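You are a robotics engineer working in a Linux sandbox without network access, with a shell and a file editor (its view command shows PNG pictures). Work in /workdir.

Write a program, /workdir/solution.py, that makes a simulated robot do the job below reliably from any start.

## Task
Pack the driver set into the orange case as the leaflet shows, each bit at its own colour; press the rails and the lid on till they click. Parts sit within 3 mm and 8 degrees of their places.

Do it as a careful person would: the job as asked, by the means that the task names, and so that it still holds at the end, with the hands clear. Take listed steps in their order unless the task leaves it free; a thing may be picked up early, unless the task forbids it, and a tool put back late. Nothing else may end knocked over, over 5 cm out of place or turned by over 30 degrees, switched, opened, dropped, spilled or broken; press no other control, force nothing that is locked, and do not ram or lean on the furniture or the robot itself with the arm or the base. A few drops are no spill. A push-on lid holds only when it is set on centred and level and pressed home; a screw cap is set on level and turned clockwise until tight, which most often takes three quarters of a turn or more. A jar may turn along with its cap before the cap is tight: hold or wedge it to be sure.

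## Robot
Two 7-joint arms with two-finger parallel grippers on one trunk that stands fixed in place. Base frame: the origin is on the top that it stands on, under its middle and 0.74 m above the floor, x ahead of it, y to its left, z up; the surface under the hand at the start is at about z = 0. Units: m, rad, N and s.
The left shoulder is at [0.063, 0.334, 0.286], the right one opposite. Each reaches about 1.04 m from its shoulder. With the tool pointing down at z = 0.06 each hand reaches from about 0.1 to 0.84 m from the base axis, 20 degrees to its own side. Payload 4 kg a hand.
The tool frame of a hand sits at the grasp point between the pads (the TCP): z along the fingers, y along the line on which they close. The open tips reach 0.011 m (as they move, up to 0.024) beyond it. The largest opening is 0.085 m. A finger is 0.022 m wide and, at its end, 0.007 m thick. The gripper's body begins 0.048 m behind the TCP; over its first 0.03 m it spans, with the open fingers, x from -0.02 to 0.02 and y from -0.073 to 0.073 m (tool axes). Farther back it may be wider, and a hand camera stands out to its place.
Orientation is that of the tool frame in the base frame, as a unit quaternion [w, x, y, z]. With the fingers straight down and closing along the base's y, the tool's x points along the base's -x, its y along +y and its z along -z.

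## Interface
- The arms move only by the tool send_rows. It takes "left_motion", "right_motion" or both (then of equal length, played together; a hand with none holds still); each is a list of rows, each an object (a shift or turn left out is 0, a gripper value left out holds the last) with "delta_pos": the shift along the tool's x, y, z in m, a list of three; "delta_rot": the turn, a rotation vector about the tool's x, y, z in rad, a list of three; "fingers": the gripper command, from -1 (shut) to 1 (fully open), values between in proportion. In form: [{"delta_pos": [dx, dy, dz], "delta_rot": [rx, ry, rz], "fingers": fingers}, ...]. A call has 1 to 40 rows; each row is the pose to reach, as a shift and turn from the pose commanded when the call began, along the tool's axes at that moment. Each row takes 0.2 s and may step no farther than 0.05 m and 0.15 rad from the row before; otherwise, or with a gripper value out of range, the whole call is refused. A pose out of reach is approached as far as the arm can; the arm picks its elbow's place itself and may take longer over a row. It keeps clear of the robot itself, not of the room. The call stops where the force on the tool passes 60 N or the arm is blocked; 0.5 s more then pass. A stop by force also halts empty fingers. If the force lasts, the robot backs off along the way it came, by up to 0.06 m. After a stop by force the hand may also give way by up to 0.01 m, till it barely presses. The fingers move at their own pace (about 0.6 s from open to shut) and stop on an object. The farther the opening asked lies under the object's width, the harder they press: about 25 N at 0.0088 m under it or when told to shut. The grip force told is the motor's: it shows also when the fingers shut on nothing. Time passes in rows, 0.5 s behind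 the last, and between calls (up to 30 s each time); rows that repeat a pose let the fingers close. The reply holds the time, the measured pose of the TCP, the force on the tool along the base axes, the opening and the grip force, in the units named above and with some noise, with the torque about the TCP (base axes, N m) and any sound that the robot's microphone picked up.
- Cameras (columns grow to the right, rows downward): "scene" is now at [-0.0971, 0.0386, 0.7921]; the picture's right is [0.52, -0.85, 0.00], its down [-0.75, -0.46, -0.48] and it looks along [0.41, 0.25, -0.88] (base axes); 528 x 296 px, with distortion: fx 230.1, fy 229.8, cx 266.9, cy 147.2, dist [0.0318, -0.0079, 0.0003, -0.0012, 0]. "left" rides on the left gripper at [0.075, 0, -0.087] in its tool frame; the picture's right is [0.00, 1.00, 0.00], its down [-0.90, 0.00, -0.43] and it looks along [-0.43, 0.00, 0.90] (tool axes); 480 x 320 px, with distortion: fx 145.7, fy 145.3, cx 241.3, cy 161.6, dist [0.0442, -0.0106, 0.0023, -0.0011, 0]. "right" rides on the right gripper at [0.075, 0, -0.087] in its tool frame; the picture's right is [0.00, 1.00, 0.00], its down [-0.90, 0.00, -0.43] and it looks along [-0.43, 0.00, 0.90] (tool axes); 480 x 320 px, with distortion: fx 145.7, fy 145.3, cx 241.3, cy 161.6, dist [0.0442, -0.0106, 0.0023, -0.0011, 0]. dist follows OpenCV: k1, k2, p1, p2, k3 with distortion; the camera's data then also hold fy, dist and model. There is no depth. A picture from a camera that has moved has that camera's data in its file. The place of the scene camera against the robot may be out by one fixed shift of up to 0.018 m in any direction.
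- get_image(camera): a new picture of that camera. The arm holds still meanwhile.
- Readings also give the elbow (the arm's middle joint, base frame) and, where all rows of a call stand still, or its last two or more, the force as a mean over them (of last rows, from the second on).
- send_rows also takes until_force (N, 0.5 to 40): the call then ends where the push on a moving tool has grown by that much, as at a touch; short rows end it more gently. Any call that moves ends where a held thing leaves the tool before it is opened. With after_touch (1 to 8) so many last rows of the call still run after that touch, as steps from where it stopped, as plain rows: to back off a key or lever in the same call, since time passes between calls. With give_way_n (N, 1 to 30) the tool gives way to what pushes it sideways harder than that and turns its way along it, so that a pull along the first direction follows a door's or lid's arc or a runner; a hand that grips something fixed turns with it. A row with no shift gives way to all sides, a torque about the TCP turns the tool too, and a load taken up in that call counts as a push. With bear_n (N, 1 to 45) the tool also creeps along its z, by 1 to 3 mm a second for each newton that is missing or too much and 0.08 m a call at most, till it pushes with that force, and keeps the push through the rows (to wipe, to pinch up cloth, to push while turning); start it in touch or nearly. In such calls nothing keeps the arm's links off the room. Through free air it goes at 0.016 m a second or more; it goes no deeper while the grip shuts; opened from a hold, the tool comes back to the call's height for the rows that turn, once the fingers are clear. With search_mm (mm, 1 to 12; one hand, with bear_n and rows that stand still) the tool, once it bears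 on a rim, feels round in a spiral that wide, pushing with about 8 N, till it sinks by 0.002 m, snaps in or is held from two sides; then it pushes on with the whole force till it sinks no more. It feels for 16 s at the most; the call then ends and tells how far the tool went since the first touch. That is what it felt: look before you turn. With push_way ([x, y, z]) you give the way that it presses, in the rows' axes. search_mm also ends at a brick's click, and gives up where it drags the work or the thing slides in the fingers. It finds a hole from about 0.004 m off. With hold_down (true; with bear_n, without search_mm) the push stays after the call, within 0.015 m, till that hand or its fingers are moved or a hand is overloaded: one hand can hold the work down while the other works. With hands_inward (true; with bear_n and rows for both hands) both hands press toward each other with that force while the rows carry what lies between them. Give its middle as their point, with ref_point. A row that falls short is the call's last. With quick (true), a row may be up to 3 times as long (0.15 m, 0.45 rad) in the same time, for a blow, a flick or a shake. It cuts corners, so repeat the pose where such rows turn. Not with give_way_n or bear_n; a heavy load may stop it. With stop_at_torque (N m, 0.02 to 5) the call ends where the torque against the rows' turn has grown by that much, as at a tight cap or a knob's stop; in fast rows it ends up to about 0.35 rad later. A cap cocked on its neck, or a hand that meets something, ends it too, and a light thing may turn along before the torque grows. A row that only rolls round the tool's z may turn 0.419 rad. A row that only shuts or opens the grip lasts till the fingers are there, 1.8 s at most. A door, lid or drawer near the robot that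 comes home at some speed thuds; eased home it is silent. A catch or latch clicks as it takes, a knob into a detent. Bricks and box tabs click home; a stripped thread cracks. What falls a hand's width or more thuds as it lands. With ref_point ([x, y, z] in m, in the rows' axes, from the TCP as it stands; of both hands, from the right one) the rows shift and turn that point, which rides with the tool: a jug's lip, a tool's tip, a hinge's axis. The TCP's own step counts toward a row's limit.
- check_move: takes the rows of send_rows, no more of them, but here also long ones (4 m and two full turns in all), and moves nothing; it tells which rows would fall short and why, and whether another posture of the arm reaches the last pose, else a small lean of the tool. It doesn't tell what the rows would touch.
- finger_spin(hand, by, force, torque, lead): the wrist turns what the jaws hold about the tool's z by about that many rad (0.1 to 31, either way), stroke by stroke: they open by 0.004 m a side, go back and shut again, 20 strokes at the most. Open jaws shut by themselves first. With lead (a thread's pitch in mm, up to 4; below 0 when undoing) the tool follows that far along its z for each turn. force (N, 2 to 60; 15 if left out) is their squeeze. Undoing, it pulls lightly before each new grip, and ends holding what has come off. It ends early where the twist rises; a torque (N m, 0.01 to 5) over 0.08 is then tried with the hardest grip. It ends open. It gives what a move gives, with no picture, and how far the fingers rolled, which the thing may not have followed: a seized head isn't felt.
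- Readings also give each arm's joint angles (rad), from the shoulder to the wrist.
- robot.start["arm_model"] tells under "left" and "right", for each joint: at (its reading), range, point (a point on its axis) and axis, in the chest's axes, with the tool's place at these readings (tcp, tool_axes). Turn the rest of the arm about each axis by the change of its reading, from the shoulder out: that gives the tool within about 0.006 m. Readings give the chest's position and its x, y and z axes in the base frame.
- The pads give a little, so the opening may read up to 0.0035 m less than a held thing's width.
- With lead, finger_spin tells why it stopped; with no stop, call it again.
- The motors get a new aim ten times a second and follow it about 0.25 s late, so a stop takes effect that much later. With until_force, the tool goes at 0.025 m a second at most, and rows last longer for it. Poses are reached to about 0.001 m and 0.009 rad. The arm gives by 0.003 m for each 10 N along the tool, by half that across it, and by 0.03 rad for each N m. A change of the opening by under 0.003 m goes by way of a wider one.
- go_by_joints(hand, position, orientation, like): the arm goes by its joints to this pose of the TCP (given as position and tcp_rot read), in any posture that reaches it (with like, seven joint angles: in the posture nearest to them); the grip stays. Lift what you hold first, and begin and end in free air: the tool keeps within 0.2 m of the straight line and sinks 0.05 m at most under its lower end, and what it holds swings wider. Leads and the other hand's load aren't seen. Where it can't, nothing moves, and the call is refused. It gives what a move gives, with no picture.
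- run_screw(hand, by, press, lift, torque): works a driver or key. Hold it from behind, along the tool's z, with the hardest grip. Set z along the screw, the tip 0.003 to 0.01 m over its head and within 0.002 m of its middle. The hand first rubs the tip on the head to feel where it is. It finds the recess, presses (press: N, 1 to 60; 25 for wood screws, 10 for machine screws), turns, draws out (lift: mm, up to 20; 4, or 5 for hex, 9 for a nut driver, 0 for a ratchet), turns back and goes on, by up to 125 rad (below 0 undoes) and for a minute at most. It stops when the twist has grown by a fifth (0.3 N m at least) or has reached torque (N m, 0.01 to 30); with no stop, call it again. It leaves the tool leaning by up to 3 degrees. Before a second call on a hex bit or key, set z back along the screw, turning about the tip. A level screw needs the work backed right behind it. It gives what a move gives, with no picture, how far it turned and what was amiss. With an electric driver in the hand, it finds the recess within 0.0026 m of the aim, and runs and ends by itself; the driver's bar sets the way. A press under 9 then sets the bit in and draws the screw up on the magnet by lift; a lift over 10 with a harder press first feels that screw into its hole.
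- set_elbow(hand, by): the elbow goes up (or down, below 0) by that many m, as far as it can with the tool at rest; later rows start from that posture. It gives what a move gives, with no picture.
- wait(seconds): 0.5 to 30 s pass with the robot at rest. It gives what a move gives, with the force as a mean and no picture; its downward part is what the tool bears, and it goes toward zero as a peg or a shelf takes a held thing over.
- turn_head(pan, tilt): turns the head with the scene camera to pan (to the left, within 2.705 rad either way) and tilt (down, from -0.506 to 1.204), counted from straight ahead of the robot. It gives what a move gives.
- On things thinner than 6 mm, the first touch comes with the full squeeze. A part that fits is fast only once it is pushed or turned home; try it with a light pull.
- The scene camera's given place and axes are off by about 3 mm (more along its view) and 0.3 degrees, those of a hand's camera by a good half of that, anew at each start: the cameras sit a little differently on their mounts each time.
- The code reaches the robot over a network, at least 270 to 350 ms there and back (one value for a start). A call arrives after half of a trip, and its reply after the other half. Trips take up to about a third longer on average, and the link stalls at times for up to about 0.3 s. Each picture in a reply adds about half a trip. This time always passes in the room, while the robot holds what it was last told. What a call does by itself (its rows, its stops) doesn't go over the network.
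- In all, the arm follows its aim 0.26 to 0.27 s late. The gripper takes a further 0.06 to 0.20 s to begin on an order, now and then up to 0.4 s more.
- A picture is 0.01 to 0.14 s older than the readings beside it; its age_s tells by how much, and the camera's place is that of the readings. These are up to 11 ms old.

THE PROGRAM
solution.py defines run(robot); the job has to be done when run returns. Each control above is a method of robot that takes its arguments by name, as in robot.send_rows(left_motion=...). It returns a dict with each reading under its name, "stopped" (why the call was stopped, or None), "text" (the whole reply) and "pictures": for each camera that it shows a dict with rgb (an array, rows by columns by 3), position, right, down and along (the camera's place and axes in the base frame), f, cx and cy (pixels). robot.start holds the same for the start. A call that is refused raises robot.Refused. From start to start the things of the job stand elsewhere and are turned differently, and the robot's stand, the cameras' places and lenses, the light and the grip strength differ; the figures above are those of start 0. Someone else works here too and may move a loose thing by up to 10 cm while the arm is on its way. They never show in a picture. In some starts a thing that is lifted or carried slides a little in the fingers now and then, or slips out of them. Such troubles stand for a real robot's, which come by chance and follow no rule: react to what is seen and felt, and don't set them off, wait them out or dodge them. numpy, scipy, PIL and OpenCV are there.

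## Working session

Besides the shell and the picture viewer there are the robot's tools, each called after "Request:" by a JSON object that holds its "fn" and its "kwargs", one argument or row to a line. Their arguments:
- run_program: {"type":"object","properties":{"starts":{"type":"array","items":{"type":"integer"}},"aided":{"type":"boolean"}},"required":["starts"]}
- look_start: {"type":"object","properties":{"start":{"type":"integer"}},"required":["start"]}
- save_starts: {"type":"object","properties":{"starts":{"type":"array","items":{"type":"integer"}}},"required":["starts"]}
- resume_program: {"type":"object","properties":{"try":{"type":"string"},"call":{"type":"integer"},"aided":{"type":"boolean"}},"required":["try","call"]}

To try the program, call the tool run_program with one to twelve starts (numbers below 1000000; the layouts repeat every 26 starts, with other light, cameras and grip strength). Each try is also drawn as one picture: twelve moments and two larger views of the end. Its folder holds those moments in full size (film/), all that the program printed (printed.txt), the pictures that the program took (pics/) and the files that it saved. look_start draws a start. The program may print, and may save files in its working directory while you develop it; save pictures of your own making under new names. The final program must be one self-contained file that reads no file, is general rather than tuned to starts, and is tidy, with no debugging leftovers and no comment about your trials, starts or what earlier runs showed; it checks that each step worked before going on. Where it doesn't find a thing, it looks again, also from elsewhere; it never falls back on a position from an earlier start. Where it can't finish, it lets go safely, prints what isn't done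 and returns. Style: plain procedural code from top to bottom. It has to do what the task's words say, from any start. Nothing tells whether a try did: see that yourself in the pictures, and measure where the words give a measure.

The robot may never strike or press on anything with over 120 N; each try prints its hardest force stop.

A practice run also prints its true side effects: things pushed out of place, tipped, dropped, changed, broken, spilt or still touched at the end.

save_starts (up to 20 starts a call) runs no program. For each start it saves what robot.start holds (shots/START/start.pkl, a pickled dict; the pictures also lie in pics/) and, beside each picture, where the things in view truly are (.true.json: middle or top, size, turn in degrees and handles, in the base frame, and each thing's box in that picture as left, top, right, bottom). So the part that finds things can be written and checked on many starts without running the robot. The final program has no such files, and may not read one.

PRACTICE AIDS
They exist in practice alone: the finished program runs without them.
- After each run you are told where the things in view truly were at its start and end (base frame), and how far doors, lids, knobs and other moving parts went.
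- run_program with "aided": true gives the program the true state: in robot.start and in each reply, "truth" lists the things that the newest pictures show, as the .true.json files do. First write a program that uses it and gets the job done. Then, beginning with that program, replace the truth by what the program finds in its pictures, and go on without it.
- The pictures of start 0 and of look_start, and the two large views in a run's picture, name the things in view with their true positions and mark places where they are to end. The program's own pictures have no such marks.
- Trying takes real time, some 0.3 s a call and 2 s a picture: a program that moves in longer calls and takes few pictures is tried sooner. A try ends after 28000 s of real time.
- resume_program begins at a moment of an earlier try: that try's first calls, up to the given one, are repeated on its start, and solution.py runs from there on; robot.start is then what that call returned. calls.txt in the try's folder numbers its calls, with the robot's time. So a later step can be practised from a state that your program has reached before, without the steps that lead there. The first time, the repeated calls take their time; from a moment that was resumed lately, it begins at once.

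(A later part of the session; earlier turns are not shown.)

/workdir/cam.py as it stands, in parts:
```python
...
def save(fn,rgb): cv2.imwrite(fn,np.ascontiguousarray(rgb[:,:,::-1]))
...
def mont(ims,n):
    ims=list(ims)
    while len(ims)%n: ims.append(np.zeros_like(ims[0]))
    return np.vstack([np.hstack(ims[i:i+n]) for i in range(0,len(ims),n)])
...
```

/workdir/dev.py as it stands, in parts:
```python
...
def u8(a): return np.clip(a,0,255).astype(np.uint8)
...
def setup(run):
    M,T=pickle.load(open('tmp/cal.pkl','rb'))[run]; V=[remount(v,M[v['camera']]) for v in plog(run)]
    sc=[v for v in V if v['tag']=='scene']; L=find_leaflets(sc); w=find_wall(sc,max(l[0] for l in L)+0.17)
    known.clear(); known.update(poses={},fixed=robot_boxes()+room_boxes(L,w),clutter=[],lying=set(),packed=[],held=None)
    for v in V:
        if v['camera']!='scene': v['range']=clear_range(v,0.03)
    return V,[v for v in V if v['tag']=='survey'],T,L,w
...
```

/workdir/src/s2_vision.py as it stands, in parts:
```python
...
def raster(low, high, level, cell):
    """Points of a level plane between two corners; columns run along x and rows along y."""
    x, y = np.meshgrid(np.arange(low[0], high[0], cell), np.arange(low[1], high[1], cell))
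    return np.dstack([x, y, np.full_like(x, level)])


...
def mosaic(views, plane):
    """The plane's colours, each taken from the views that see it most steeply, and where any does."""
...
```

```bash
cd /workdir && cat src/s4_find.py harness.py exp4.py dev.py
```

```text
# ---------------------------------------------------------------- finding things


def shape_of(name):
    return SHAPES[name]


def is_round(name):
    return name in SOCKETS or name in BIT_COLOURS or name == "extension"


def steepest(views, point, count):
    """The views that show a point most nearly from above."""
    showing = [view for view in views if project(view, point)[1]]
    return sorted(showing, key=lambda view: np.hypot(*(view["eye"] - point)[:2]) / view["eye"][2])[:count]


def open_plane(low, high, level, *but):
    """A raster over the bench, and which of its cells no known thing stands on."""
    plane = raster(low, high, level, 0.002)
    coarse = plane[::3, ::3] * (1, 1, 0) + 0.01 * UP
    boxes = obstacles(*but)
    room = np.array([distances(boxes, row) for row in coarse])
    return plane, np.kron(room, np.ones((3, 3)))[:plane.shape[0], :plane.shape[1]] > 0.002


def guesses(name, views, low, high, count):
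    """The open places where the views show something most like the thing, as (score, pose), best first."""
    solids = shape_of(name)
    marks, ground = (solids[1:3], solids[0][0]) if name == "lid" else (solids, WOOD)
    plane, free = open_plane(low, high, np.vstack([solid[1] for solid in marks])[:, 2].mean(), name)
    yaws = [0] if is_round(name) else np.linspace(0, np.pi if name == "lid" else 2 * np.pi, 48, endpoint=False)
    scores, turns = likeness_map(views, marks, plane, yaws, ground)
    scores = scores * free
    found = []
    while len(found) < count and scores.max() > 0.15:
        cell = np.unravel_index(scores.argmax(), scores.shape)
        pose, score = fit(steepest(views, plane[cell], 3), solids, [*plane[cell][:2], 0, turns[cell]], reaches=(3, 1, 1))
        found.append((score, pose, scores[cell]))
        scores[np.linalg.norm(plane - plane[cell], axis=-1) < 0.022] = 0
    return sorted(found, key=lambda guess: -guess[0])


def find_block(views, colours):
    """Find the row of collars of these colours, and with it the block; each collar is told by its colour."""
    plane, free = open_plane(*BENCH, 0.03, "block", *colours)
    picture = mosaic(views, plane)[0]
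    around = cv2.medianBlur(np.uint8(np.clip(picture, 0, 255)), 15)
    tints = (features(cv2.GaussianBlur(picture, (0, 0), 1.2)) - features(around)) * (0.5, 1, 1) * free[..., None]
    wanted = features([BIT_COLOURS[colour] for colour in colours]) * (0.5, 1, 1)
    wanted /= np.linalg.norm(wanted, axis=1, keepdims=True)
    fits = np.float32(tints @ wanted.T / np.sqrt((tints ** 2).sum(-1, keepdims=True) + 0.1 ** 2))
    padded = np.pad(np.maximum(fits, 0) ** 4, ((50, 50), (50, 50), (0, 0)))
    holes = np.c_[(np.arange(8) - 3.5) * 0.026, np.zeros(8), np.full(8, 0.008)]
    best = (0,)
    for yaw in np.arange(0, np.pi, 0.025):
        shifts = np.int32(np.round(holes @ about_z(yaw).T / 0.002)) + 50
        layers = [padded[row:row + len(fits), column:column + fits.shape[1]] for column, row, _ in shifts]
        scores = functools.reduce(np.maximum, layers) @ np.full(len(colours), 1 / len(colours), np.float32)
        cell = np.unravel_index(scores.argmax(), scores.shape)
        if scores[cell] > best[0]:
            best = scores[cell], np.r_[plane[cell][:2], 0, yaw], np.array([layer[cell] for layer in layers])
    if best[0] < 0.4:
        return False
    _, block, table = best
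    known["poses"]["block"] = block
    for hole, colour in zip(*linear_sum_assignment(table, maximize=True)):
        known["poses"][colours[colour]] = np.r_[to_world(block, holes[hole]), block[3]]
    return best[0],np.sort(table,0)[-2:]


def find_clutter(views):
    """Boxes round the larger things on the bench that are no part of the job."""
    plane, free = open_plane(*BENCH, 0)
    plane, free = plane[::2, ::2], cv2.erode(np.uint8(free), np.ones((11, 11)))[::2, ::2]
    heights = np.zeros(free.shape)
    for level in np.arange(0.01, 0.16, 0.01):
        votes, count = 0, 0.01
        for view in views:
            colours, shown = sample(view, plane + level * UP)
            light, red, yellow = np.moveaxis(features(colours), -1, 0)
            shown &= np.linalg.norm((view["eye"] - plane)[..., :2], axis=-1) < 0.5
            votes, count = votes + (shown & ((light < -0.3) | (np.hypot(red, yellow) > 0.17))), count + shown
        heights[(votes / count > 0.7) & (count > 2) & (heights > level - 0.025)] = level
    solid = cv2.morphologyEx(np.uint8(heights > 0) * free, cv2.MORPH_OPEN, np.ones((3, 3)))
    number, labels = cv2.connectedComponents(solid)
    boxes = []
    for cells in (labels == label for label in range(1, number)):
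        if cells.sum() > 70:
            boxes.append(box_around(np.zeros(4), np.r_[plane[cells], plane[cells] + heights[cells, None] * UP]))
    return boxes

# ======== dev harness
import pickle as _pk, time as _tm, traceback as _tb, sys as _sys
_LOG=[]; _T={}; _TAG=['']
_NM={'orange driver case':'case','eight millimetre socket':'socket 8','ten millimetre socket':'socket 10','twelve millimetre socket':'socket 12','fourteen millimetre socket':'socket 14','seventeen millimetre socket':'socket 17','extension bar':'extension','teal bit driver':'driver','long bit rail':'long rail','short bit rail':'short rail','clear case lid':'lid','long beech block':'block'}
def _nm(n): return _NM.get(n,n.replace(' collar bit',''))
def _tp(t): return np.array([*t['centre'][:2],t['foot_top_z'][0],np.radians(t['yaw'])])
def _stack(): return '>'.join(f.name for f in _tb.extract_stack()[:-2] if f.name[0] not in '_<' and f.filename==_stack.__code__.co_filename and f.name!='run')
class _Spy:
    def __init__(s,r):
        s.r=r; s.start=r.start; s.Refused=r.Refused; s.n=0
        for t in r.start.get('truth',[]): _T[_nm(t['name'])]=t
    def __getattr__(s,k):
        def _call(**kw):
            try: r=getattr(s.r,k)(**kw)
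            except s.Refused as e:
                print('#',_stack(),'REFUSED',k,str(e)[:200],np.round(kw.get('position',0),3)); raise
            s.n+=1
            if k=='get_image':
                tr={_nm(t['name']):t for t in r.pop('truth',[])}; _T.update(tr); p=dict(r['pictures'][kw['camera']])
                p.update(tag=_TAG[0],stack=_stack(),hand=kw['camera'],truth=tr,mount=known['mounts'][kw['camera']].copy(),call=s.n,poses={k:v.copy() for k,v in known['poses'].items()}); _LOG.append(p)
                print('#',s.n,_stack(),'pic',len(_LOG)-1)
            elif k!='check_move':
                r.pop('truth',None); h=kw.get('hand') or ('left' if 'left_motion' in kw else 'right')
                ex=[l[:110] for l in r['text'].split('\n') if l and not l.startswith(('clock','left_','right_','chest','head','left joints','right joints'))]
                print('#',s.n,_stack(),h[0],r['clock'],r[h+'_position'],r[h+'_ft_force'],r[h+'_gripper_width'],' | '.join(ex).replace('the force on the tool changed by as much as was asked','touch'))
            return r
        return _call
_run=run
def run(robot):
    np.set_printoptions(precision=4,suppress=True,linewidth=200); t=_tm.time(); c=_tm.process_time()
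    try: _run(_Spy(robot))
    except Exception: _tb.print_exc(file=_sys.stdout)
    finally:
        _pk.dump(_LOG,open('out.pkl','wb')); print('real',round(_tm.time()-t),'cpu',round(_tm.process_time()-c)); print(' '*3000)

def shape_of(name): return SHAPES[name]
def run(robot):
    known.update(robot=robot,readings=dict(robot.start),poses={},fixed=robot_boxes(),clutter=[],held=None,load=np.zeros((0,4)),hand='left',mounts={c:np.zeros(6) for c in('left','right','scene')})
    known['aims']={h:tool_pose(h) for h in SHOULDERS}
    note(robot.turn_head(pan=0.3,tilt=1.0))
    for h in SHOULDERS: glide(h,np.r_[reading(h,'position')[:2],0.38],opening=0.03,step=0.04)
    for h in SHOULDERS: print('park',park(h))
    _TAG[0]='scene'; views=[snap('scene')]
    note(robot.turn_head(pan=-0.3,tilt=1.0)); views.append(snap('scene'))
    leaflets=find_leaflets(views); wall=find_wall(views,max(l[0] for l in leaflets)+0.17); print('ROOM',leaflets,wall)
    known['fixed']+=room_boxes(leaflets,wall)
    note(robot.turn_head(pan=0,tilt=-0.5)); _TAG[0]='x'; snap('scene'); snap('left')
    _TAG[0]='survey'
    for i,y in enumerate(np.linspace(-0.45,0.65,7)):
        for x in (0.15,0.36,0.57)[::1 if i%2 else -1]:
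            p=np.array([x,y,0.0])
            if distances(obstacles(),p[None])[0]>0.0:
                h=known['hand']; v=look_at(p,0.28)
                if v is None: print('NOLOOK',p)
                if h!=known['hand']: _TAG[0]='x'; snap(h); _TAG[0]='survey'
    known['poses']={n:_tp(t) for n,t in _T.items() if n in SHAPES}; print('MISSING',set(SHAPES)-set(known['poses']))
    c=known['poses']['case']; _TAG[0]='cal'
    for h in ('left','right'):
        for k in range(4): look_at(c[:3]+0.02*UP,(0.17,0.26)[k%2],h,c[3]+k*np.pi/2,slant=0.15)
    for n in sorted(known['poses'],key=lambda n:known['poses'][n][1]):
        if n in ('case','orange','blue','purple'): continue
        _TAG[0]='look:'+n; p=_tp(_T[n])
        if look_at(p[:3]+(0.07 if n=='lid' else 0.025)*UP,0.21 if n=='lid' else 0.165) is None: print('NOLOOK',n)
    if 'lid' not in known['poses']: return
    p=_tp(_T['lid']); c=_tp(_T['case']); b=hand_balls(0.04)
    for h,a,d in itertools.product(SHOULDERS,(0,np.pi),(0,np.pi)):
        P=[(np.r_[p[:2],0.098],tool_axes(p[3]+a)),(np.r_[c[:2],0.108],tool_axes(c[3]+d))]
        if all(joints_for(h,q+e*UP,R) is not None and clearance(obstacles('lid'),q,R,b)>0.005 for q,R in P for e in(0,0.08)): break
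    else: print('NOLID'); return
    _TAG[0]='lid'
    travel(h,P[0][0]+0.05*UP,P[0][1]); glide(h,opening=0.04); glide(h,P[0][0],step=0.005,until_force=4); glide(h,opening=0); snap(h)
    if reading(h,'gripper_width')<0.005: return
    known['held']='lid'; known['load']=np.c_[(to_world(p,SHAPES['lid'][0][1])-P[0][0])@P[0][1],np.zeros(8)]
    glide(h,P[0][0]+0.085*UP); snap(h)
    if not travel(h,P[1][0]+0.08*UP,P[1][1]): print('NOWAY'); return
    snap(h); glide(h,P[1][0]+0.02*UP); snap(h); glide(h,P[1][0]-0.015*UP,step=0.002,until_force=3)
    for f in (8,15,25,35,45):
        r=glide(h,hold=6,bear_n=f); snap(h); print('LID',f,_T['lid'],_T['case'])
        if 'heard' in r['text']: break
    glide(h,opening=0.04); glide(h,P[1][0]+0.06*UP); known['held']=None; known['load']=np.zeros((0,4)); known['poses']['lid']=c+(0,0,0.01,0)
    _TAG[0]='lidon'; look_at(c[:3]+0.07*UP,0.21); print('LID',_T['lid'],_T['case'])
import sys,glob,pickle,time,re
import cam
from cam import save,mont
for f in sorted(glob.glob('/workdir/src/s*.py')): exec(compile(open(f).read(),f,'exec'))
np.set_printoptions(precision=2,suppress=True,linewidth=200)
NM={'orange driver case':'case','eight millimetre socket':'socket 8','ten millimetre socket':'socket 10','twelve millimetre socket':'socket 12','fourteen millimetre socket':'socket 14','seventeen millimetre socket':'socket 17','extension bar':'extension','teal bit driver':'driver','long bit rail':'long rail','short bit rail':'short rail','clear case lid':'lid','long beech block':'block'}
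def nm(n): return NM.get(n,n.replace(' collar bit',''))
def tp(t): return np.array([*t['centre'][:2],t['foot_top_z'][0],np.radians(t['yaw'])])
def vlog(run):
    out=[]
    for p in cam.log(run):
        v=make_view(p,p['hand']); t=p['tag'].split(':'); v['tag']=t[0]; v['name']=nm(t[-1]); v['truth']={nm(k):t for k,t in p['truth'].items()}; v['st']=p['st']; out.append(v)
    return out
def u8(a): return np.clip(a,0,255).astype(np.uint8)
def pair(v,solids,pose,hx,hy,level,cell,ground=WOOD):
    pl=raster((-hx,-hy),(hx,hy),level,cell); a=u8(sample(v,to_world(pose,pl))[0]); b=u8(paint(solids,to_local(pose,v['eye']),pl,ground))
    e=cv2.Canny(b,30,60)>0; c=a.copy(); c[e]=c[e]//2+np.uint8([0,127,127]); return c[::-1]
def plog(run):
    out=[]; L=pickle.load(open(f'runs/{run}/out.pkl','rb'))
    if run<'013':
        pos={int(m[1]):np.array(eval(m[2])) for m in re.finditer(r'# (\d+) \S+ [lr] \S+ (\[.*?\])',open(f'runs/{run}/printed.txt').read())}
        for h in('left','right'):
            b=np.median([pos[p['call']-1]-0.0302*p['down']-0.1108*p['along']-p['position'] for p in L if p['hand']==h and p['tag'] in('cal','survey')],0)
            for p in L:
                if p['hand']==h: p['position']=p['position']+b
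    for p in L:
        v=make_view(p,p['hand']); t=p['tag'].split(':'); v['tag']=t[0]; v['name']=t[-1]
        for k in ('truth','stack','call','poses','eye','axes','range','lying'):
            if k in p: v[k]=p[k]
        out.append(v)
    return out
def setup(run):
    M,T=pickle.load(open('tmp/cal.pkl','rb'))[run]; V=[remount(v,M[v['camera']]) for v in plog(run)]
    sc=[v for v in V if v['tag']=='scene']; L=find_leaflets(sc); w=find_wall(sc,max(l[0] for l in L)+0.17)
    known.clear(); known.update(poses={},fixed=robot_boxes()+room_boxes(L,w),clutter=[],lying=set(),packed=[],held=None)
    for v in V:
        if v['camera']!='scene': v['range']=clear_range(v,0.03)
    return V,[v for v in V if v['tag']=='survey'],T,L,w
RUNS=list(pickle.load(open('tmp/cal.pkl','rb')))
def pmap(f,xs):
    import multiprocessing; cv2.setNumThreads(1)
    with multiprocessing.Pool(2) as p: return p.map(f,xs,1)
```

View /workdir/start0/pics/000_scene.png

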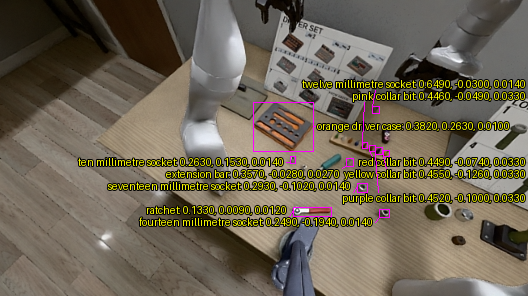

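```bash
cd /workdir && cat exp3.py; cat t14.py; echo ------; cat t15.py; echo -----; cat t12.py; cat cam.py | head -60; ls runs tmp | head -100
```

```text
T={}
def see(robot,h,tag):
    r=snap(robot,h,tag)
    for t in r['truth']: T[t['name']]=t
    return {t['name']:t for t in r['truth']}
def line(robot,h,p,R=None,g=None,step=0.02,hold=0,**kw):
    p0,R0=S[h]; p=np.array(p,float); R=R0 if R is None else R; w=Rot.from_matrix(R@R0.T).as_rotvec()
    n=int(max(1,np.ceil(np.linalg.norm(p-p0)/step),np.ceil(np.linalg.norm(w)/0.14)))
    p0_,R0_=S[h]
    P=[(p0+(p-p0)*s,Rot.from_rotvec(w*s).as_matrix()@R0) for s in list(np.arange(1,n+1)/n)+[1]*hold]
    rs=[{'delta_pos':list(R0.T@(a-p0)),'delta_rot':list(Rot.from_matrix(R0.T@b).as_rotvec())} for a,b in P]
    if g is not None:
        for r in rs: r['fingers']=float(np.clip(g/0.0425-1,-1,1))
    r=note(robot.send_rows(**{h+'_motion':rs},**kw)); S[h]=(p,R)
    if r['stopped'] or 'bear_n' in kw: S[h]=(pose(h)[0],R)
    extra(r); return r
def extra(r):
    for l in r['text'].split('\n'):
        if not l.startswith(('clock','left_','right_','chest','head','left joints','right joints')): print('    >',l[:260])
def st(h,t):
    r=S['r']; print('  ',t,r['clock'],r[h+'_position'],r[h+'_ft_force'],r[h+'_gripper_width'],r[h+'_grip_force'])
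def inhand(h,t,tag):
    if not t: print('  ',tag,'not in truth'); return
    p,R=pose(h); print('  ',tag,(R.T@(t['centre']-p)*1000).round(1),'yaw',round(np.degrees(wrap(np.radians(t['yaw'])-yp(R)[0]))),'tilt',t['tilt'])
PARTS=[('long bit rail',-0.0363,0.054,0,0.0115,0.020,0),('short bit rail',0.056,0.054,0,0.0115,0.020,0),('ratchet',0,-0.019,0,0.005,0.014,0),('teal bit driver',-0.0015,-0.052,0,0.007,0.025,-0.012),
('eight millimetre socket',-0.076,0.016,1,0.014,0.013,0),('ten millimetre socket',-0.05,0.016,1,0.014,0.015,0),('twelve millimetre socket',-0.022,0.016,1,0.014,0.017,0),('fourteen millimetre socket',0.008,0.016,1,0.014,0.02,0),('seventeen millimetre socket',0.041,0.016,1,0.014,0.023,0),('extension bar',0.074,0.016,1,0.016,0.013,0)]
PARTS+=[(c+' collar bit',x,0.054,2,0.022,0.012,0) for c,x in zip('red orange yellow green blue purple white pink'.split(),[-0.0763,-0.0563,-0.0363,-0.0163,0.0037,0.036,0.056,0.076])]
PARK={'left':([0.05,0.8,0.35],down(np.pi/2+1)),'right':([0.0,-0.8,0.35],down(-np.pi/2-1))}
def main(robot):
    for t in robot.start['truth']: T[t['name']]=t
    gj(robot,'right',*PARK['right']); note(robot.turn_head(pan=2.5,tilt=-0.4)); see(robot,'scene','x'); see(robot,'right','x')
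    for p in ((0.3,0.55,0.22),(0.33,0.3,0.22),(0.35,0.05,0.22),(0.42,-0.1,0.22)): gj(robot,'left',p,down(-np.pi/2-0.3)); see(robot,'left','survey')
    cur='left'; done=[]
    for name,u,v,kind,tip,w,off in PARTS:
        if name not in T or (kind==2 and ('long' if u<0.02 else 'short')+' bit rail' not in done): print('skip',name); continue
        c=T['orange driver case']; a=np.radians(c['yaw']); ex=np.array([np.cos(a),np.sin(a)]); ey=np.array([-ex[1],ex[0]])
        dst=np.array(c['centre'][:2])+ex*(u+off)+ey*v
        best=None
        t=T[name]; src=np.array(t['centre'][:2]); b=np.radians(t['yaw'])
        if np.hypot(*src)<0.17 or src[0]>0.6: print('skip',name); continue
        for h in BASE:
            if not all(0.27<np.linalg.norm(x-BASE[h])<0.7 for x in (src,dst)): continue
            for y0 in ([b,b+np.pi] if kind!=1 else np.arange(12)*np.pi/6):
                for y1 in ([a+y0-b] if kind==0 else [a,a+np.pi]):
                    q0=ik(h,np.r_[src,0.1],down(y0))[6]; q1=ik(h,np.r_[dst,0.1],down(y1))[6]
                    cost=abs(q0-q1)+10*(max(abs(q0),abs(q1))>2.8)+3*(h!=cur)+(5*abs(np.cos(y0)-1) if src[0]>0.46 and kind==1 else 0)
                    if best is None or cost<best[0]: best=(cost,h,y0,y1)
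        if not best: print('skip',name); continue
        _,h,y0,y1=best; print(name,h)
        if h!=cur: gj(robot,cur,*PARK[cur]); see(robot,cur,'x'); cur=h
        gj(robot,h,np.r_[src+0.04*np.array([np.cos(y0),np.sin(y0)])*(src[0]<0.46),0.12],down(y0)); see(robot,h,'look:'+name)
        for k in range(2):
            t=T[name]; b1=np.radians(t['yaw']); src=np.array(t['centre'][:2])+off*np.array([np.cos(b1),np.sin(b1)])
            if kind!=1: y0+=wrap(b1-b); b=b1
            line(robot,h,np.r_[src,0.12],down(y0),g=w+0.022)
            line(robot,h,np.r_[src,t['foot_top_z'][1]+0.04]); see(robot,h,'hover:'+name)
            if T[name]['centre']==t['centre']: break
            print('MOVED')
        line(robot,h,np.r_[src,tip+0.024],step=0.005,until_force=4); st(h,'down')
        line(robot,h,S[h][0],g=0); st(h,'shut')
        if S['r'][h+'_gripper_width']<0.004: line(robot,h,np.r_[src,0.12],g=0.04); continue
        inhand(h,see(robot,h,'grip:'+name).get(name),'grip')
        line(robot,h,np.r_[src,0.13]); 
        gj(robot,h,np.r_[dst,0.13],down(y1)); extra(S['r']); inhand(h,see(robot,h,'carry:'+name).get(name),'carry')
        z0=0.02+tip+0.024 if kind<2 else 0.032+tip-0.008+0.024
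        line(robot,h,np.r_[dst,z0+0.008]); inhand(h,see(robot,h,'over:'+name).get(name),'over')
        if S['r'][h+'_gripper_width']<0.004: print('LOST',T[name]); line(robot,h,np.r_[dst,0.13],g=0.04); continue
        line(robot,h,np.r_[dst,z0-0.02],step=0.002,until_force=3); st(h,'touch depth %.1f'%((z0-pose(h)[0][2])*1000))
        if z0-pose(h)[0][2]<0.003:
            line(robot,h,S[h][0],hold=2,bear_n=8,search_mm=3); st(h,'search depth %.1f'%((z0-pose(h)[0][2])*1000))
        if 'rail' in name:
            for f in (10,20,30):
                r=line(robot,h,S[h][0],hold=6,bear_n=f); st(h,'bear %d depth %.1f'%(f,(z0-pose(h)[0][2])*1000))
                if 'click' in r['text']: break
        line(robot,h,S[h][0],g=w+0.008); st(h,'open')
        line(robot,h,np.r_[S[h][0][:2],0.13]); t=see(robot,h,'after:'+name).get(name)
        if t:
            c=T['orange driver case']; d=np.array(t['centre'][:2])-c['centre'][:2]
            print('   RESULT %.1f %.1f'%(1000*(d@ex-u),1000*(d@ey-v)),t['foot_top_z'],t['yaw']-c['yaw'],t['tilt'],'case',c['centre'],c['yaw'])
        done.append(name)
from dev import *
def one(run):
    V,S,T,L,w=setup(run); out=run[9:]
    for n in('case','long rail','short rail','ratchet','driver','lid'): known['poses'][n]=tp(T[n])
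    t=time.time(); r=find_block(S,list(BIT_COLOURS)); out+=' blk %.2f %.1f'%(r[0],1000*max(np.linalg.norm(known['poses'][c][:2]-T[c]['centre'][:2]) for c in BIT_COLOURS))
    t1=time.time(); known['clutter']=find_clutter(S); t2=time.time()
    plane,free=open_plane(*BENCH,0); free=cv2.erode(np.uint8(free),np.ones((5,5)))
    m=oddity_map(S,plane,(0.008,0.028,0.05)); im=u8(50+m*100*(0.3+0.7*free)-50*(1-free)); m=m*free
    for k in range(12):
        c=np.unravel_index(m.argmax(),m.shape); who=[k for k,t in T.items() if np.linalg.norm(plane[c][:2]-t['centre'][:2])<0.009]
        out+=' %s:%d'%(who[0][-2:].strip() if who else 't' if plane[c][1]<min(l[1] for l in L)+0.24 else '?',m[c]*10); m[np.linalg.norm(plane-plane[c],axis=-1)<0.025]=0
    return out+' '+str([round(b[2][2]*200) for b in known['clutter']])+' %.0f %.0f %.0f'%(t1-t,t2-t1,time.time()-t2),im
R=pmap(one,RUNS); print('\n'.join(r[0] for r in R)); cv2.imwrite('tmp/a.png',mont([r[1] for r in R[2:7]],5))
------
from dev import *
def one(run):
    V,S,T,L,w=setup(run); out=run[9:]
    tl=[t for v in V for k,t in v['truth'].items() if k=='leaflet']
    for l in L:
        t=[tp(t) for t in tl if abs(t['centre'][1]-l[1])<0.1]
        if t: t=t[0]; t=np.r_[to_world(t,[0,-0.0965,0]),t[3]+np.pi/2]; out+=' %s>%s'%(((l-t)*1000).round()[[0,1,3]],((refine_leaflet(S,l)-t)*1000).round()[[0,1,3]])
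    out+=' %s>%s'%(w[[0,3]]*1000,find_wall(S,max(l[0] for l in L)+0.17)[[0,3]]*1000)
    for v in V:
        n=v['name']
        if n in SOCKETS or n=='extension':
            p=tp(v['truth'].get(n,T[n])); sc={k:fit([v],SHAPES[k],p,(0,1))[1] for k in [*SOCKETS,'extension']}; s=sc.pop(n); out+=' %d/%d'%(100*s,100*max(sc.values()))
    return out
print('\n'.join(pmap(one,RUNS)))
-----
from dev import *
def one(run):
    V,S,T,L,w=setup(run); out=run[9:]
    for n in('case','long rail','short rail','ratchet','driver'): known['poses'][n]=tp(T[n])
    for n in ['lid']+list(BIT_COLOURS)+list(SOCKETS)+['extension']:
        if n=='socket 8': known['poses'].update({c:tp(T[c]) for c in BIT_COLOURS})
        if n=='extension': known['poses'].update({c:tp(T[c]) for c in SOCKETS})
        G=guesses(n,S,(0,-0.6),(0.75,0.75),4); p=tp(T[n])
        ok=[np.linalg.norm(g[1][:2]-p[:2])<0.006 for g in G]
        bad=[g for g,o in zip(G,ok) if not o]
        who=[k for k,t in T.items() if bad and np.linalg.norm(bad[0][1][:2]-t['centre'][:2])<0.01]
        out+='|%s %d/%d%s'%(n[-2:] if n in SOCKETS else n[:3],100*max([g[0] for g,o in zip(G,ok) if o]+[0]),100*bad[0][0] if bad else 0,(who[0][:2] if who else '?'))
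        if n=='lid': known['poses'][n]=p
    return out
print('\n'.join(pmap(one,RUNS)))
import numpy as np, cv2
def KD(p):
    return np.array([[p['f'],0,p['cx']],[0,p.get('fy',p['f']),p['cy']],[0,0,1.]]), np.array(p.get('dist',[0]*5),float)
def RC(p): return np.array([p['right'],p['down'],p['along']],float), np.array(p['position'],float)
def rays(p,uv):
    K,D=KD(p); R,C=RC(p)
    n=cv2.undistortPointsIter(np.array(uv,float).reshape(-1,1,2),K,D,None,None,(3,30,1e-8)).reshape(-1,2)
    return np.c_[n,np.ones(len(n))]@R
def onz(p,uv,z):
    d=rays(p,uv); C=RC(p)[1]
    return C+d*((z-C[2])/d[:,2])[:,None]
def proj(p,X):
    K,D=KD(p); R,C=RC(p)
    q=(np.array(X,float)-C)@R.T
    x=q[...,0]/q[...,2]; y=q[...,1]/q[...,2]; r=x*x+y*y
    k=1+D[0]*r+D[1]*r*r+D[4]*r**3
    xd=x*k+2*D[2]*x*y+D[3]*(r+2*x*x); yd=y*k+D[2]*(r+2*y*y)+2*D[3]*x*y
    uv=np.stack([K[0,0]*xd+K[0,2],K[1,1]*yd+K[1,2]],-1)
    uv[(q[...,2]<=0.005)|(r>4.6)]=-1000
    return uv
def tri(ps,uvs):
    A=np.zeros((3,3));b=np.zeros(3)
    for p,uv in zip(ps,uvs):
        d=rays(p,[uv])[0]; d/=np.linalg.norm(d); M=np.eye(3)-np.outer(d,d); A+=M; b+=M@RC(p)[1]
    return np.linalg.solve(A,b)
import json,glob
def load(fn):
    p=json.load(open(fn.replace('.png','.json'))); p['rgb']=cv2.imread(fn)[:,:,::-1].copy(); p['fn']=fn; return p
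def warp(p,X,interp=cv2.INTER_CUBIC):
    uv=proj(p,X).astype(np.float32)
    return cv2.remap(p['rgb'],uv[...,0],uv[...,1],interp)
def save(fn,rgb): cv2.imwrite(fn,np.ascontiguousarray(rgb[:,:,::-1]))
def grid(c,yaw,z,hx,hy,res):
    xs=np.arange(-hx,hx+res/2,res); ys=np.arange(hy,-hy-res/2,-res)
    X,Y=np.meshgrid(xs,ys); cs,sn=np.cos(yaw),np.sin(yaw)
    return np.stack([c[0]+cs*X-sn*Y,c[1]+sn*X+cs*Y,np.full_like(X,z)],-1)
def ticks(im,hx,hy,res,st=0.01):
    im=im.copy(); ov=im.copy()
    for x in np.arange(-np.floor(hx/st)*st,hx+1e-9,st):
        u=int(round((x+hx)/res)); cv2.line(ov,(u,0),(u,im.shape[0]),(0,255,255),1); cv2.putText(im,'%d'%round(x*1000),(u-8,12),0,0.38,(255,255,255),1);cv2.putText(ov,'%d'%round(x*1000),(u-8,12),0,0.38,(255,255,255),1)
    for y in np.arange(-np.floor(hy/st)*st,hy+1e-9,st):
        v=int(round((hy-y)/res)); cv2.line(ov,(0,v),(im.shape[1],v),(0,255,255),1); cv2.putText(im,'%d'%round(y*1000),(0,v-2),0,0.38,(255,255,255),1);cv2.putText(ov,'%d'%round(y*1000),(0,v-2),0,0.38,(255,255,255),1)
    return cv2.addWeighted(im,0.75,ov,0.25,0)
def side(p,c,hx=0.015,z0=-0.005,z1=0.065,res=0.0001):
    d=np.array(c[:2])-p['position'][:2]; d/=np.linalg.norm(d); t=np.array([d[1],-d[0]])
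    U,Z=np.meshgrid(np.arange(-hx,hx+res/2,res),np.arange(z1,z0-res/2,-res))
    im=warp(p,np.stack([c[0]+U*t[0],c[1]+U*t[1],Z],-1)).copy()
    for z in np.arange(0,z1,0.01):
        v=int((z1-z)/res); cv2.line(im,(0,v),(40,v),(0,255,255),1); cv2.putText(im,'%d'%round(z*1000),(0,v-2),0,0.4,(255,255,255),1)
    return im
import pickle
def log(run):
    out=[]
    for tag,st,r in pickle.load(open(f'runs/{run}/out.pkl','rb')):
        h=list(r['pictures'])[0]; p=r['pictures'][h]; p['tag']=tag; p['st']=st; p['hand']=h; p['truth']={t['name']:t for t in r.get('truth',[])}; out.append(p)
    return out
def mont(ims,n):
    ims=list(ims)
    while len(ims)%n: ims.append(np.zeros_like(ims[0]))
    return np.vstack([np.hstack(ims[i:i+n]) for i in range(0,len(ims),n)])
runs:
004_start0
005_start0
006_start2
007_start0
007_start4
007_start9
008_start1
008_start5
009_start1
009_start12
009_start13
009_start15
009_start17
009_start18
009_start2
009_start6
010_start0
010_start1
011_start10
011_start9
012_start26
012_start27
012_start28
012_start29
012_start30
012_start33
012_start34
012_start38
012_start40
012_start42
012_start45
012_start50

tmp:
a.png
b.png
c.png
cal.pkl
m0.png
m1.png
```

```bash
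cd /workdir && export OMP_NUM_THREADS=1 && cat > t16.py <<'E'
from dev import *
ims=[]
for run in ['012_start26','011_start9']:
    V,S,T,L,w=setup(run)
    pl=raster(*BENCH,0.02,0.0015); ims.append(u8(mosaic(S,pl)[0]).transpose(1,0,2)[::-1,::-1])
save('tmp/a.png',np.vstack(ims))
V,S,T,L,w=setup('012_start26')
print([ (v['tag'],v['name']) for v in V if v['tag'] not in ('survey','x')])
save('tmp/b.png',mont([u8(v['rgb']) for v in V if v['tag'] in('look','lid') and v['name'] in ('socket 12','long rail','red','lid')][:9],3))
print(set(k for v in V for k in v['truth']))
E
python t16.py
```

```text
[('scene', 'scene'), ('scene', 'scene'), ('cal', 'cal'), ('cal', 'cal'), ('cal', 'cal'), ('cal', 'cal'), ('cal', 'cal'), ('cal', 'cal'), ('cal', 'cal'), ('cal', 'cal'), ('look', 'socket 14'), ('look', 'yellow'), ('look', 'short rail'), ('look', 'socket 17'), ('look', 'red'), ('look', 'pink'), ('look', 'socket 12'), ('look', 'extension'), ('look', 'ratchet'), ('look', 'white'), ('look', 'driver'), ('look', 'green'), ('look', 'socket 8'), ('look', 'socket 10'), ('look', 'long rail'), ('look', 'lid'), ('lid', 'lid'), ('lid', 'lid'), ('lid', 'lid'), ('lid', 'lid'), ('lid', 'lid'), ('lid', 'lid'), ('lid', 'lid'), ('lidon', 'lidon')]
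{'burnt lamp module', 'red scrap tray', 'block', 'green', 'driver', 'pink', 'yellow', 'orange', 'lid', 'long rail', 'purple', 'long torch body', 'socket 10', 'red', 'leaflet', 'socket 8', 'case', 'reflector', 'torch head', 'socket 17', 'blue', 'socket 12', 'white', 'short rail', 'socket 14', 'ratchet', 'extension'}
```

View /workdir/tmp/a.png

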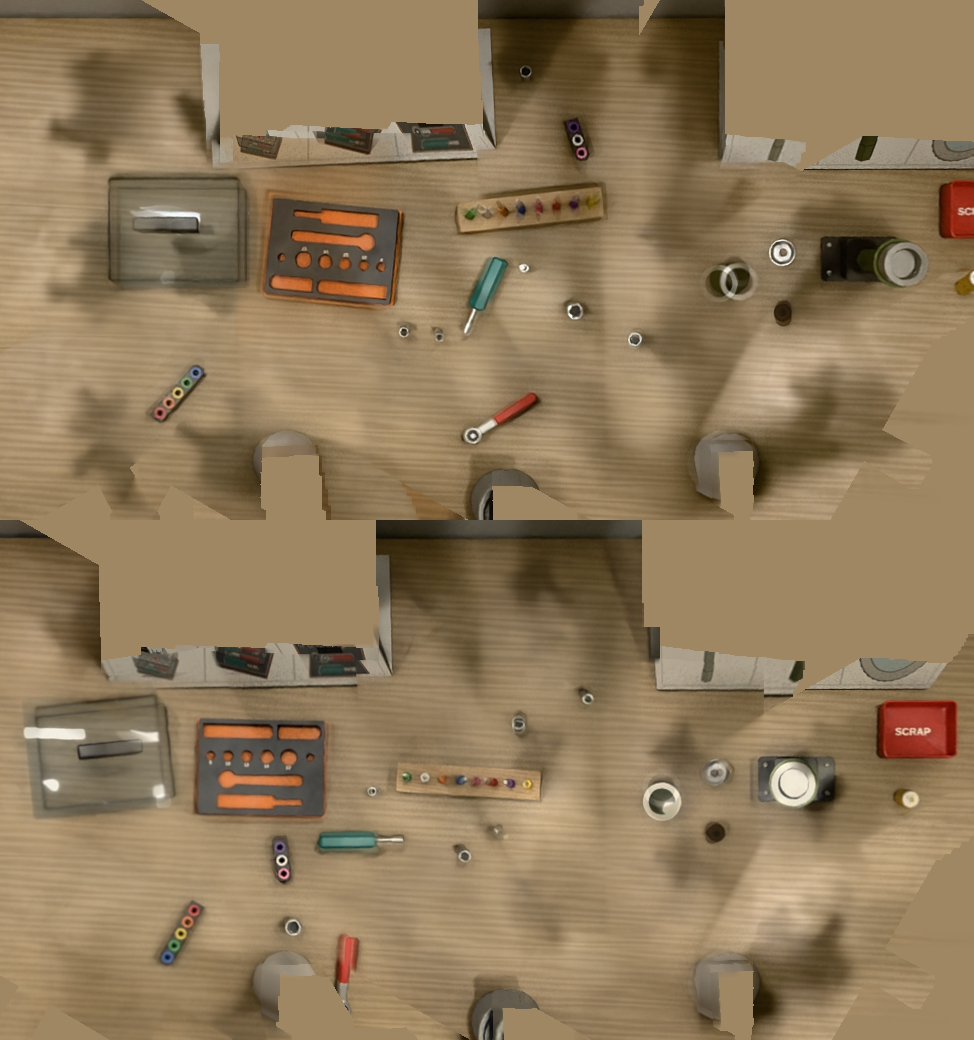

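View /workdir/tmp/b.png

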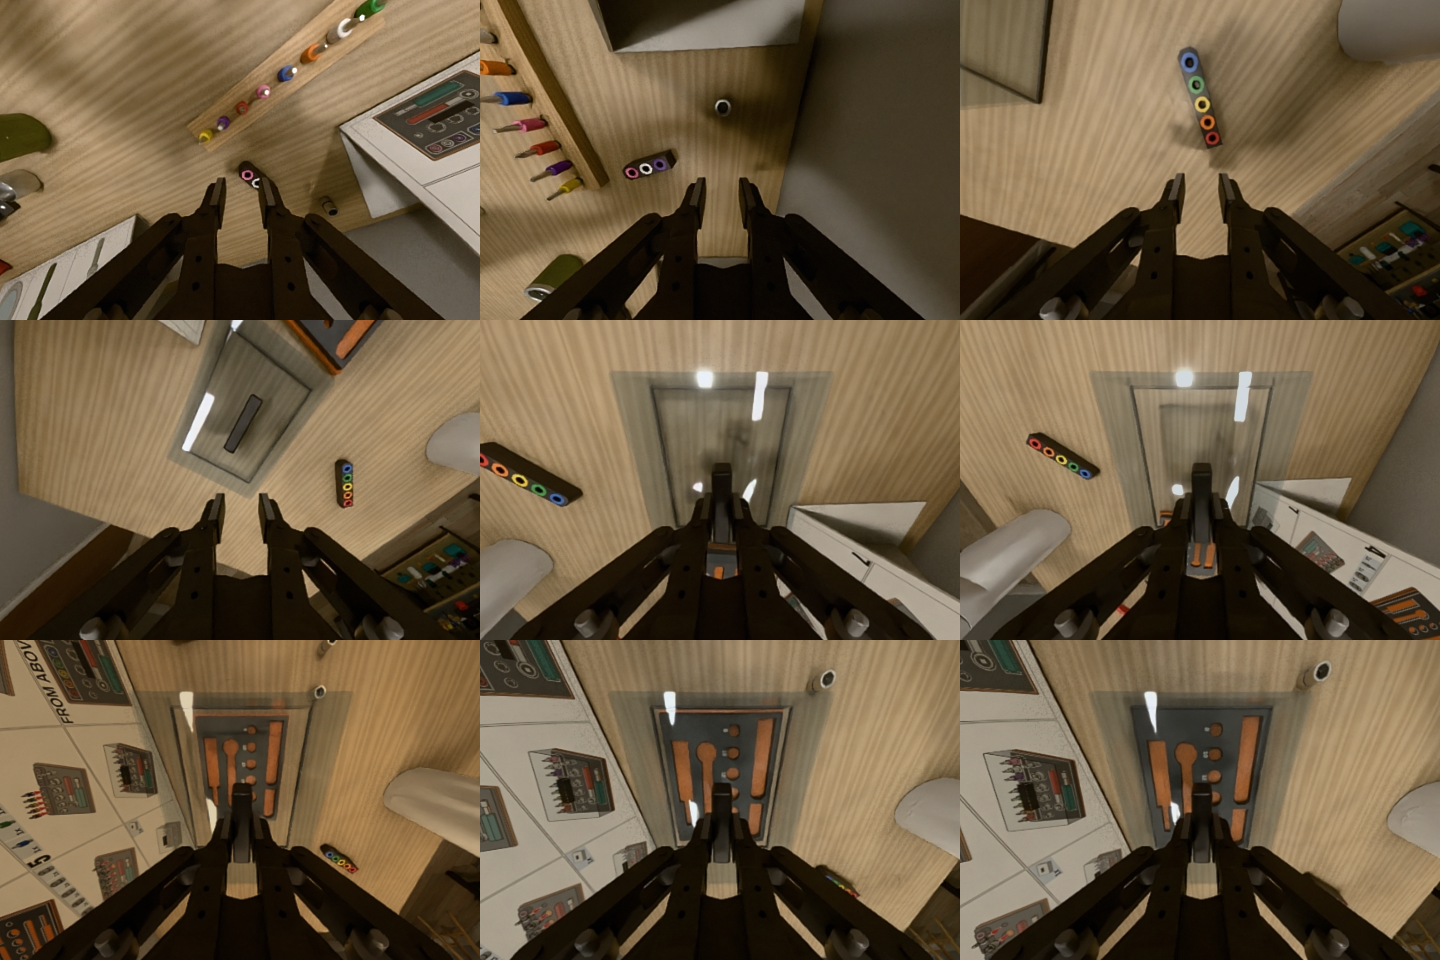

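```bash
cd /workdir && grep -E "^[a-z]|grip \[|carry \[|over \[|LOST|left the tool" runs/009_start17/printed.txt | cut -c1-150 | tr -s ' ' | tr '\n' ' ' | sed 's/\(left\|right\)  grip/\n grip/g' | cut -c1-330; echo; for r in runs/009_*; do echo $r $(grep " shut " $r/printed.txt | awk '{printf "%s ", $(NF-1)*1000}') $(grep " shut " $r/printed.txt | head -1 | awk '{print $NF}'); done; for s in 28 29 33 40 27 42; do echo == $s; grep -E "glide|swing" runs/012_start$s/printed.txt | grep -B4 -A1 -E "touch" | cut -c1-130| tail -6; grep "^LID" runs/012_start$s/printed.txt | head -1| cut -c1-260; done
```

```text
long bit rail 
 grip [ 0.2 -0.1 24.8] yaw 0 tilt 0  carry [ 0.1 -0.5 25. ] yaw 0 tilt 0  over [-0.1 -0. 24.8] yaw 0 tilt 0 short bit rail 
 grip [ 0.2 -0.2 24.1] yaw 0 tilt 1  carry [-0.2 0. 24.2] yaw 0 tilt 1  over [-0.3 0.3 24.2] yaw 0 tilt 1 ratchet 
 grip [ 0.4 0.5 16.9] yaw 180 tilt 0  carry [ 1.2 0. 17.6] yaw -180 tilt 0  over [ 0.4 0.4 16.9] yaw -180 tilt 0 teal bit driver 
 grip [-11.6 -0. 20. ] yaw 0 tilt 0  carry [-11.3 0.6 19.9] yaw 0 tilt 0  over [-10.5 0. 19.4] yaw 0 tilt 0 skip eight millimetre socket ten millimetre socket 
 grip [ 0.1 0. 24.2] yaw 164 tilt 0  carry [-0.3 0.4 24.3] yaw 164 tilt 0  over [ 0.2 -0.2 24.4] yaw 164 tilt 0 twelve millimetre socket 
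 grip [-0. 0.2 24.1] yaw 4 tilt 0 STOP stopped (left hand): the held thing left the tool; the commanded pose is now the measured one  > stopped (left hand): the held thing left the tool; the commanded pose is now the measured one  carry [ 3.3 20.4 120.2] yaw -4 tilt 90  over [ 3.6 19.9 55.4] yaw -4 tilt 90 LOST {'name': 'twelve 
 grip [-0.7 -0.4 24. ] yaw 110 tilt 0  carry [-0.7 0.1 24.7] yaw 109 tilt 0  over [-0.3 0.7 25.1] yaw 109 tilt 0 extension bar 
 grip [ 0.3 -0.2 13.4] yaw -130 tilt 0  carry [ 0.8 0.9 17.5] yaw -124 tilt 1  over [ 0.7 0.3 18.3] yaw -124 tilt 0 red collar bit 
 grip [ 0.8 0. 12.5] yaw -180 tilt 0  carry [ 1.5 -0. 12.1] yaw 180 tilt 0  over [ 2.2 -0.3 13.2] yaw 180 tilt 0 orange collar bit 
 grip [ 0. -0.2 13.1] yaw 0 tilt 0 STOP stopped (left hand): the held thing left the tool; the commanded pose is now the measured one  > stopped (left hand): the held thing left the tool; the commanded pose is now the measured one  carry [ -4.8 -49.2 123.7] yaw 139 tilt 90  over [ -5.3 -48.6 70.6] yaw 139 tilt 90 LOST {'name': '
 grip [ 0.3 -0.2 12.4] yaw 0 tilt 0  carry [-0. -0. 12.5] yaw 0 tilt 0  over [-0.1 0.3 12. ] yaw 0 tilt 0 green collar bit 
 grip [-0.8 0.3 13.2] yaw 0 tilt 0  carry [-1.1 0.3 12.7] yaw -1 tilt 0  over [-0.9 -0.4 13. ] yaw -1 tilt 0 blue collar bit 
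 grip [-0.2 -0.3 13. ] yaw 180 tilt 0  carry [-0.4 0.2 13.9] yaw 179 tilt 0  over [-0.1 -0.2 12.5] yaw 179 tilt 0 purple collar bit 
 grip [ 0.2 0.2 12.7] yaw 0 tilt 0  carry [-0.7 -0. 12.4] yaw 0 tilt 0  over [-0.3 0. 12.5] yaw 0 tilt 0 white collar bit 
 grip [-0.4 -0.5 12.8] yaw 180 tilt 0  carry [-0.2 -0. 12.8] yaw 179 tilt 0  over [ 0.2 -0.2 12.9] yaw 179 tilt 0 pink collar bit 
 grip [-0.3 0.1 12.5] yaw -180 tilt 0 STOP stopped (left hand): the held thing left the tool; the commanded pose is now the measured one  > stopped (left hand): the held thing left the tool; the commanded pose is now the measured one  carry [133.4 -15.4 87.6] yaw -173 tilt 0  over [132. -15.9 35.6] yaw -173 tilt 0 LOST {'name': 

runs/009_start1 19.9 13.6 25.2 12.5 14.9 17.4 19.9 23.3 12.9 11.9 11.8 12.1 25.2
runs/009_start12 19.9 25.4 12.9 14.7 17.2 17.7 23.2 13 12.2 11.9 11.8 12.2 12.1 33.6
runs/009_start13 19.7 13.4 25.1 12.8 14.8 17.3 19.8 13 11.7 12.1 12 12 11.9 26.5
runs/009_start15 20 20.3 13.7 25.2 12.1 14.9 17.1 19.6 23.3 11.5 12 12 12.3 12.2 12.3 12.1 11.9 43.4
runs/009_start17 20.1 20 13.4 25 15 17.3 23.2 12.7 12.1 11.9 11.8 11.8 12 12 11.8 11.7 24.4
runs/009_start18 13.6 12.6 14.9 17.2 22.7 12.8 45.0
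runs/009_start2
runs/009_start6 19.9 20.2 13.6 25.2 12.7 15.2 19.4 23.2 12.7 11.7 11.8 11.9 12.2 12.1 11.8 12 11.9 28.2
== 28
# 104 glide l 255.5 [0.3993, 0.4697, 0.0984] [-0.5, 0.3, -0.4] 0.0159 
# 106 glide l 257.8 [0.3989, 0.4702, 0.1832] [-0.2, -0.2, -3.2] 0.0159 
# 108 travel>route>swing l 270.8 [0.3863, 0.1959, 0.1884] [0.7, -0.2, -2.7] 0.0159 
# 110 glide l 272.7 [0.3866, 0.1965, 0.1278] [0.4, -0.1, -2.2] 0.0159 
# 112 glide l 275.4 [0.3862, 0.1963, 0.1186] [0.3, -0.6, -2.1] 0.0159 stopped in row 7 (left hand): touch; the commanded pose now 
# 113 glide l 277.6 [0.3864, 0.1964, 0.1183] [-1.8, 1.6, 6.0] 0.0159 
LID 8 {'name': 'clear case lid', 'centre': [0.386, 0.196, 0.057], 'size': [0.196, 0.15, 0.091], 'yaw': -73.0, 'tilt': 0, 'foot_top_z': [0.011, 0.102]} {'name': 'orange driver case', 'centre': [0.386, 0.196, 0.01], 'size': [0.196, 0.15, 0.02], 'yaw': -73.0, 'ti
== 29
# 105 glide l 268.4 [0.4135, 0.424, 0.0977] [0.8, 1.5, 0.9] 0.0159 
# 107 glide l 270.9 [0.4147, 0.4242, 0.1836] [0.6, 0.1, -3.1] 0.0159 
# 109 travel>route>swing l 274.2 [0.4052, 0.1716, 0.1886] [-0.4, 0.0, -3.2] 0.0159 
# 111 glide l 276.6 [0.4052, 0.1718, 0.1284] [0.0, 0.1, -2.0] 0.0159 
# 113 glide l 279.8 [0.4051, 0.1718, 0.1147] [-0.2, -0.5, -2.6] 0.0159 stopped in row 9 (left hand): touch; the commanded pose now
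# 114 glide l 282.1 [0.4052, 0.1717, 0.1145] [-1.7, 0.7, 3.6] 0.0159 
LID 8 {'name': 'clear case lid', 'centre': [0.405, 0.172, 0.057], 'size': [0.196, 0.15, 0.091], 'yaw': -97.0, 'tilt': 0, 'foot_top_z': [0.011, 0.102]} {'name': 'orange driver case', 'centre': [0.405, 0.172, 0.01], 'size': [0.196, 0.15, 0.02], 'yaw': -97.0, 'ti
== 33
# 105 glide l 286.2 [0.4249, 0.5248, 0.0982] [-0.1, -0.5, -0.1] 0.0159 
# 107 glide l 288.9 [0.4247, 0.5254, 0.183] [0.6, 0.9, -2.2] 0.0159 
# 109 travel>route>swing l 293.2 [0.3634, 0.2484, 0.1875] [0.4, 0.2, -2.9] 0.0159 
# 111 glide l 295.4 [0.3642, 0.2491, 0.1276] [-0.2, -0.6, -2.4] 0.0159 
# 113 glide l 298.9 [0.364, 0.2491, 0.1119] [0.1, 0.2, -2.7] 0.0159 stopped in row 10 (left hand): touch; the commanded pose now l
# 114 glide l 301.2 [0.3639, 0.2491, 0.1116] [-1.8, 0.5, 6.9] 0.0159 
LID 8 {'name': 'clear case lid', 'centre': [0.364, 0.249, 0.057], 'size': [0.196, 0.15, 0.091], 'yaw': -78.0, 'tilt': 0, 'foot_top_z': [0.011, 0.102]} {'name': 'orange driver case', 'centre': [0.364, 0.249, 0.01], 'size': [0.196, 0.15, 0.02], 'yaw': -78.0, 'ti
== 40
# 106 glide l 275.8 [0.2869, 0.5301, 0.099] [-0.1, -0.8, -0.1] 0.0161 
# 108 glide l 278.3 [0.2867, 0.5298, 0.1845] [0.2, 0.5, -2.8] 0.0161 
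# 110 travel>route>swing l 290.1 [0.3615, 0.2359, 0.1883] [-0.7, 0.4, -2.6] 0.0161 
# 112 glide l 292.2 [0.3612, 0.2374, 0.1285] [-0.7, -0.3, -3.0] 0.0161 
# 114 glide l 295.2 [0.3618, 0.2359, 0.1169] [-0.8, 0.0, -2.3] 0.0161 stopped in row 7 (left hand): touch; the commanded pose now 
# 115 glide l 297.6 [0.362, 0.2357, 0.1165] [-2.0, -0.1, 7.2] 0.0161 
LID 8 {'name': 'clear case lid', 'centre': [0.362, 0.236, 0.057], 'size': [0.196, 0.15, 0.091], 'yaw': -89.0, 'tilt': 0, 'foot_top_z': [0.011, 0.102]} {'name': 'orange driver case', 'centre': [0.362, 0.236, 0.01], 'size': [0.196, 0.15, 0.02], 'yaw': -89.0, 'ti
== 27
# 105 glide l 259.1 [0.378, 0.4887, 0.0993] [-0.3, -0.2, 0.2] 0.016 
# 107 glide l 261.8 [0.3778, 0.4891, 0.1816] [0.1, -0.8, -2.1] 0.016 
# 109 travel>route>swing l 275.6 [0.3301, 0.1842, 0.1879] [0.4, -1.1, -1.3] 0.016 
# 111 glide l 277.7 [0.3321, 0.1835, 0.1276] [0.7, -0.3, -2.5] 0.016 
# 113 glide l 281.5 [0.33, 0.1837, 0.1109] [-0.2, -0.3, -3.2] 0.016 stopped in row 11 (left hand): touch; the commanded pose now l
# 114 glide l 283.8 [0.3303, 0.1844, 0.1103] [-1.3, 1.3, 5.0] 0.016 
LID 8 {'name': 'clear case lid', 'centre': [0.378, 0.49, 0.128], 'size': [0.196, 0.15, 0.091], 'yaw': 80.0, 'tilt': 0, 'foot_top_z': [0.083, 0.174]} {'name': 'orange driver case', 'centre': [0.33, 0.184, 0.01], 'size': [0.196, 0.15, 0.02], 'yaw': -95.0, 'tilt'
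== 42
# 106 glide l 270.3 [0.427, 0.4937, 0.0975] [0.9, -0.4, 1.9] 0.0163 
# 108 glide l 272.6 [0.4266, 0.4944, 0.183] [-0.5, 0.4, -2.4] 0.0163 
# 110 travel>route>swing l 275.8 [0.3585, 0.2613, 0.1877] [-0.8, -0.4, -2.8] 0.0163 
# 112 glide l 277.7 [0.3599, 0.2623, 0.1277] [-0.1, -0.4, -2.0] 0.0163 
# 114 glide l 281.4 [0.3594, 0.2621, 0.1092] [0.1, -0.2, -1.3] 0.0163 stopped in row 12 (left hand): touch; the commanded pose now
# 115 glide l 283.7 [0.3595, 0.262, 0.1088] [-2.0, -0.8, 6.2] 0.0163 
LID 8 {'name': 'clear case lid', 'centre': [0.359, 0.262, 0.057], 'size': [0.196, 0.15, 0.091], 'yaw': -100.0, 'tilt': 0, 'foot_top_z': [0.011, 0.102]} {'name': 'orange driver case', 'centre': [0.359, 0.262, 0.01], 'size': [0.196, 0.15, 0.02], 'yaw': -100.0, '
```

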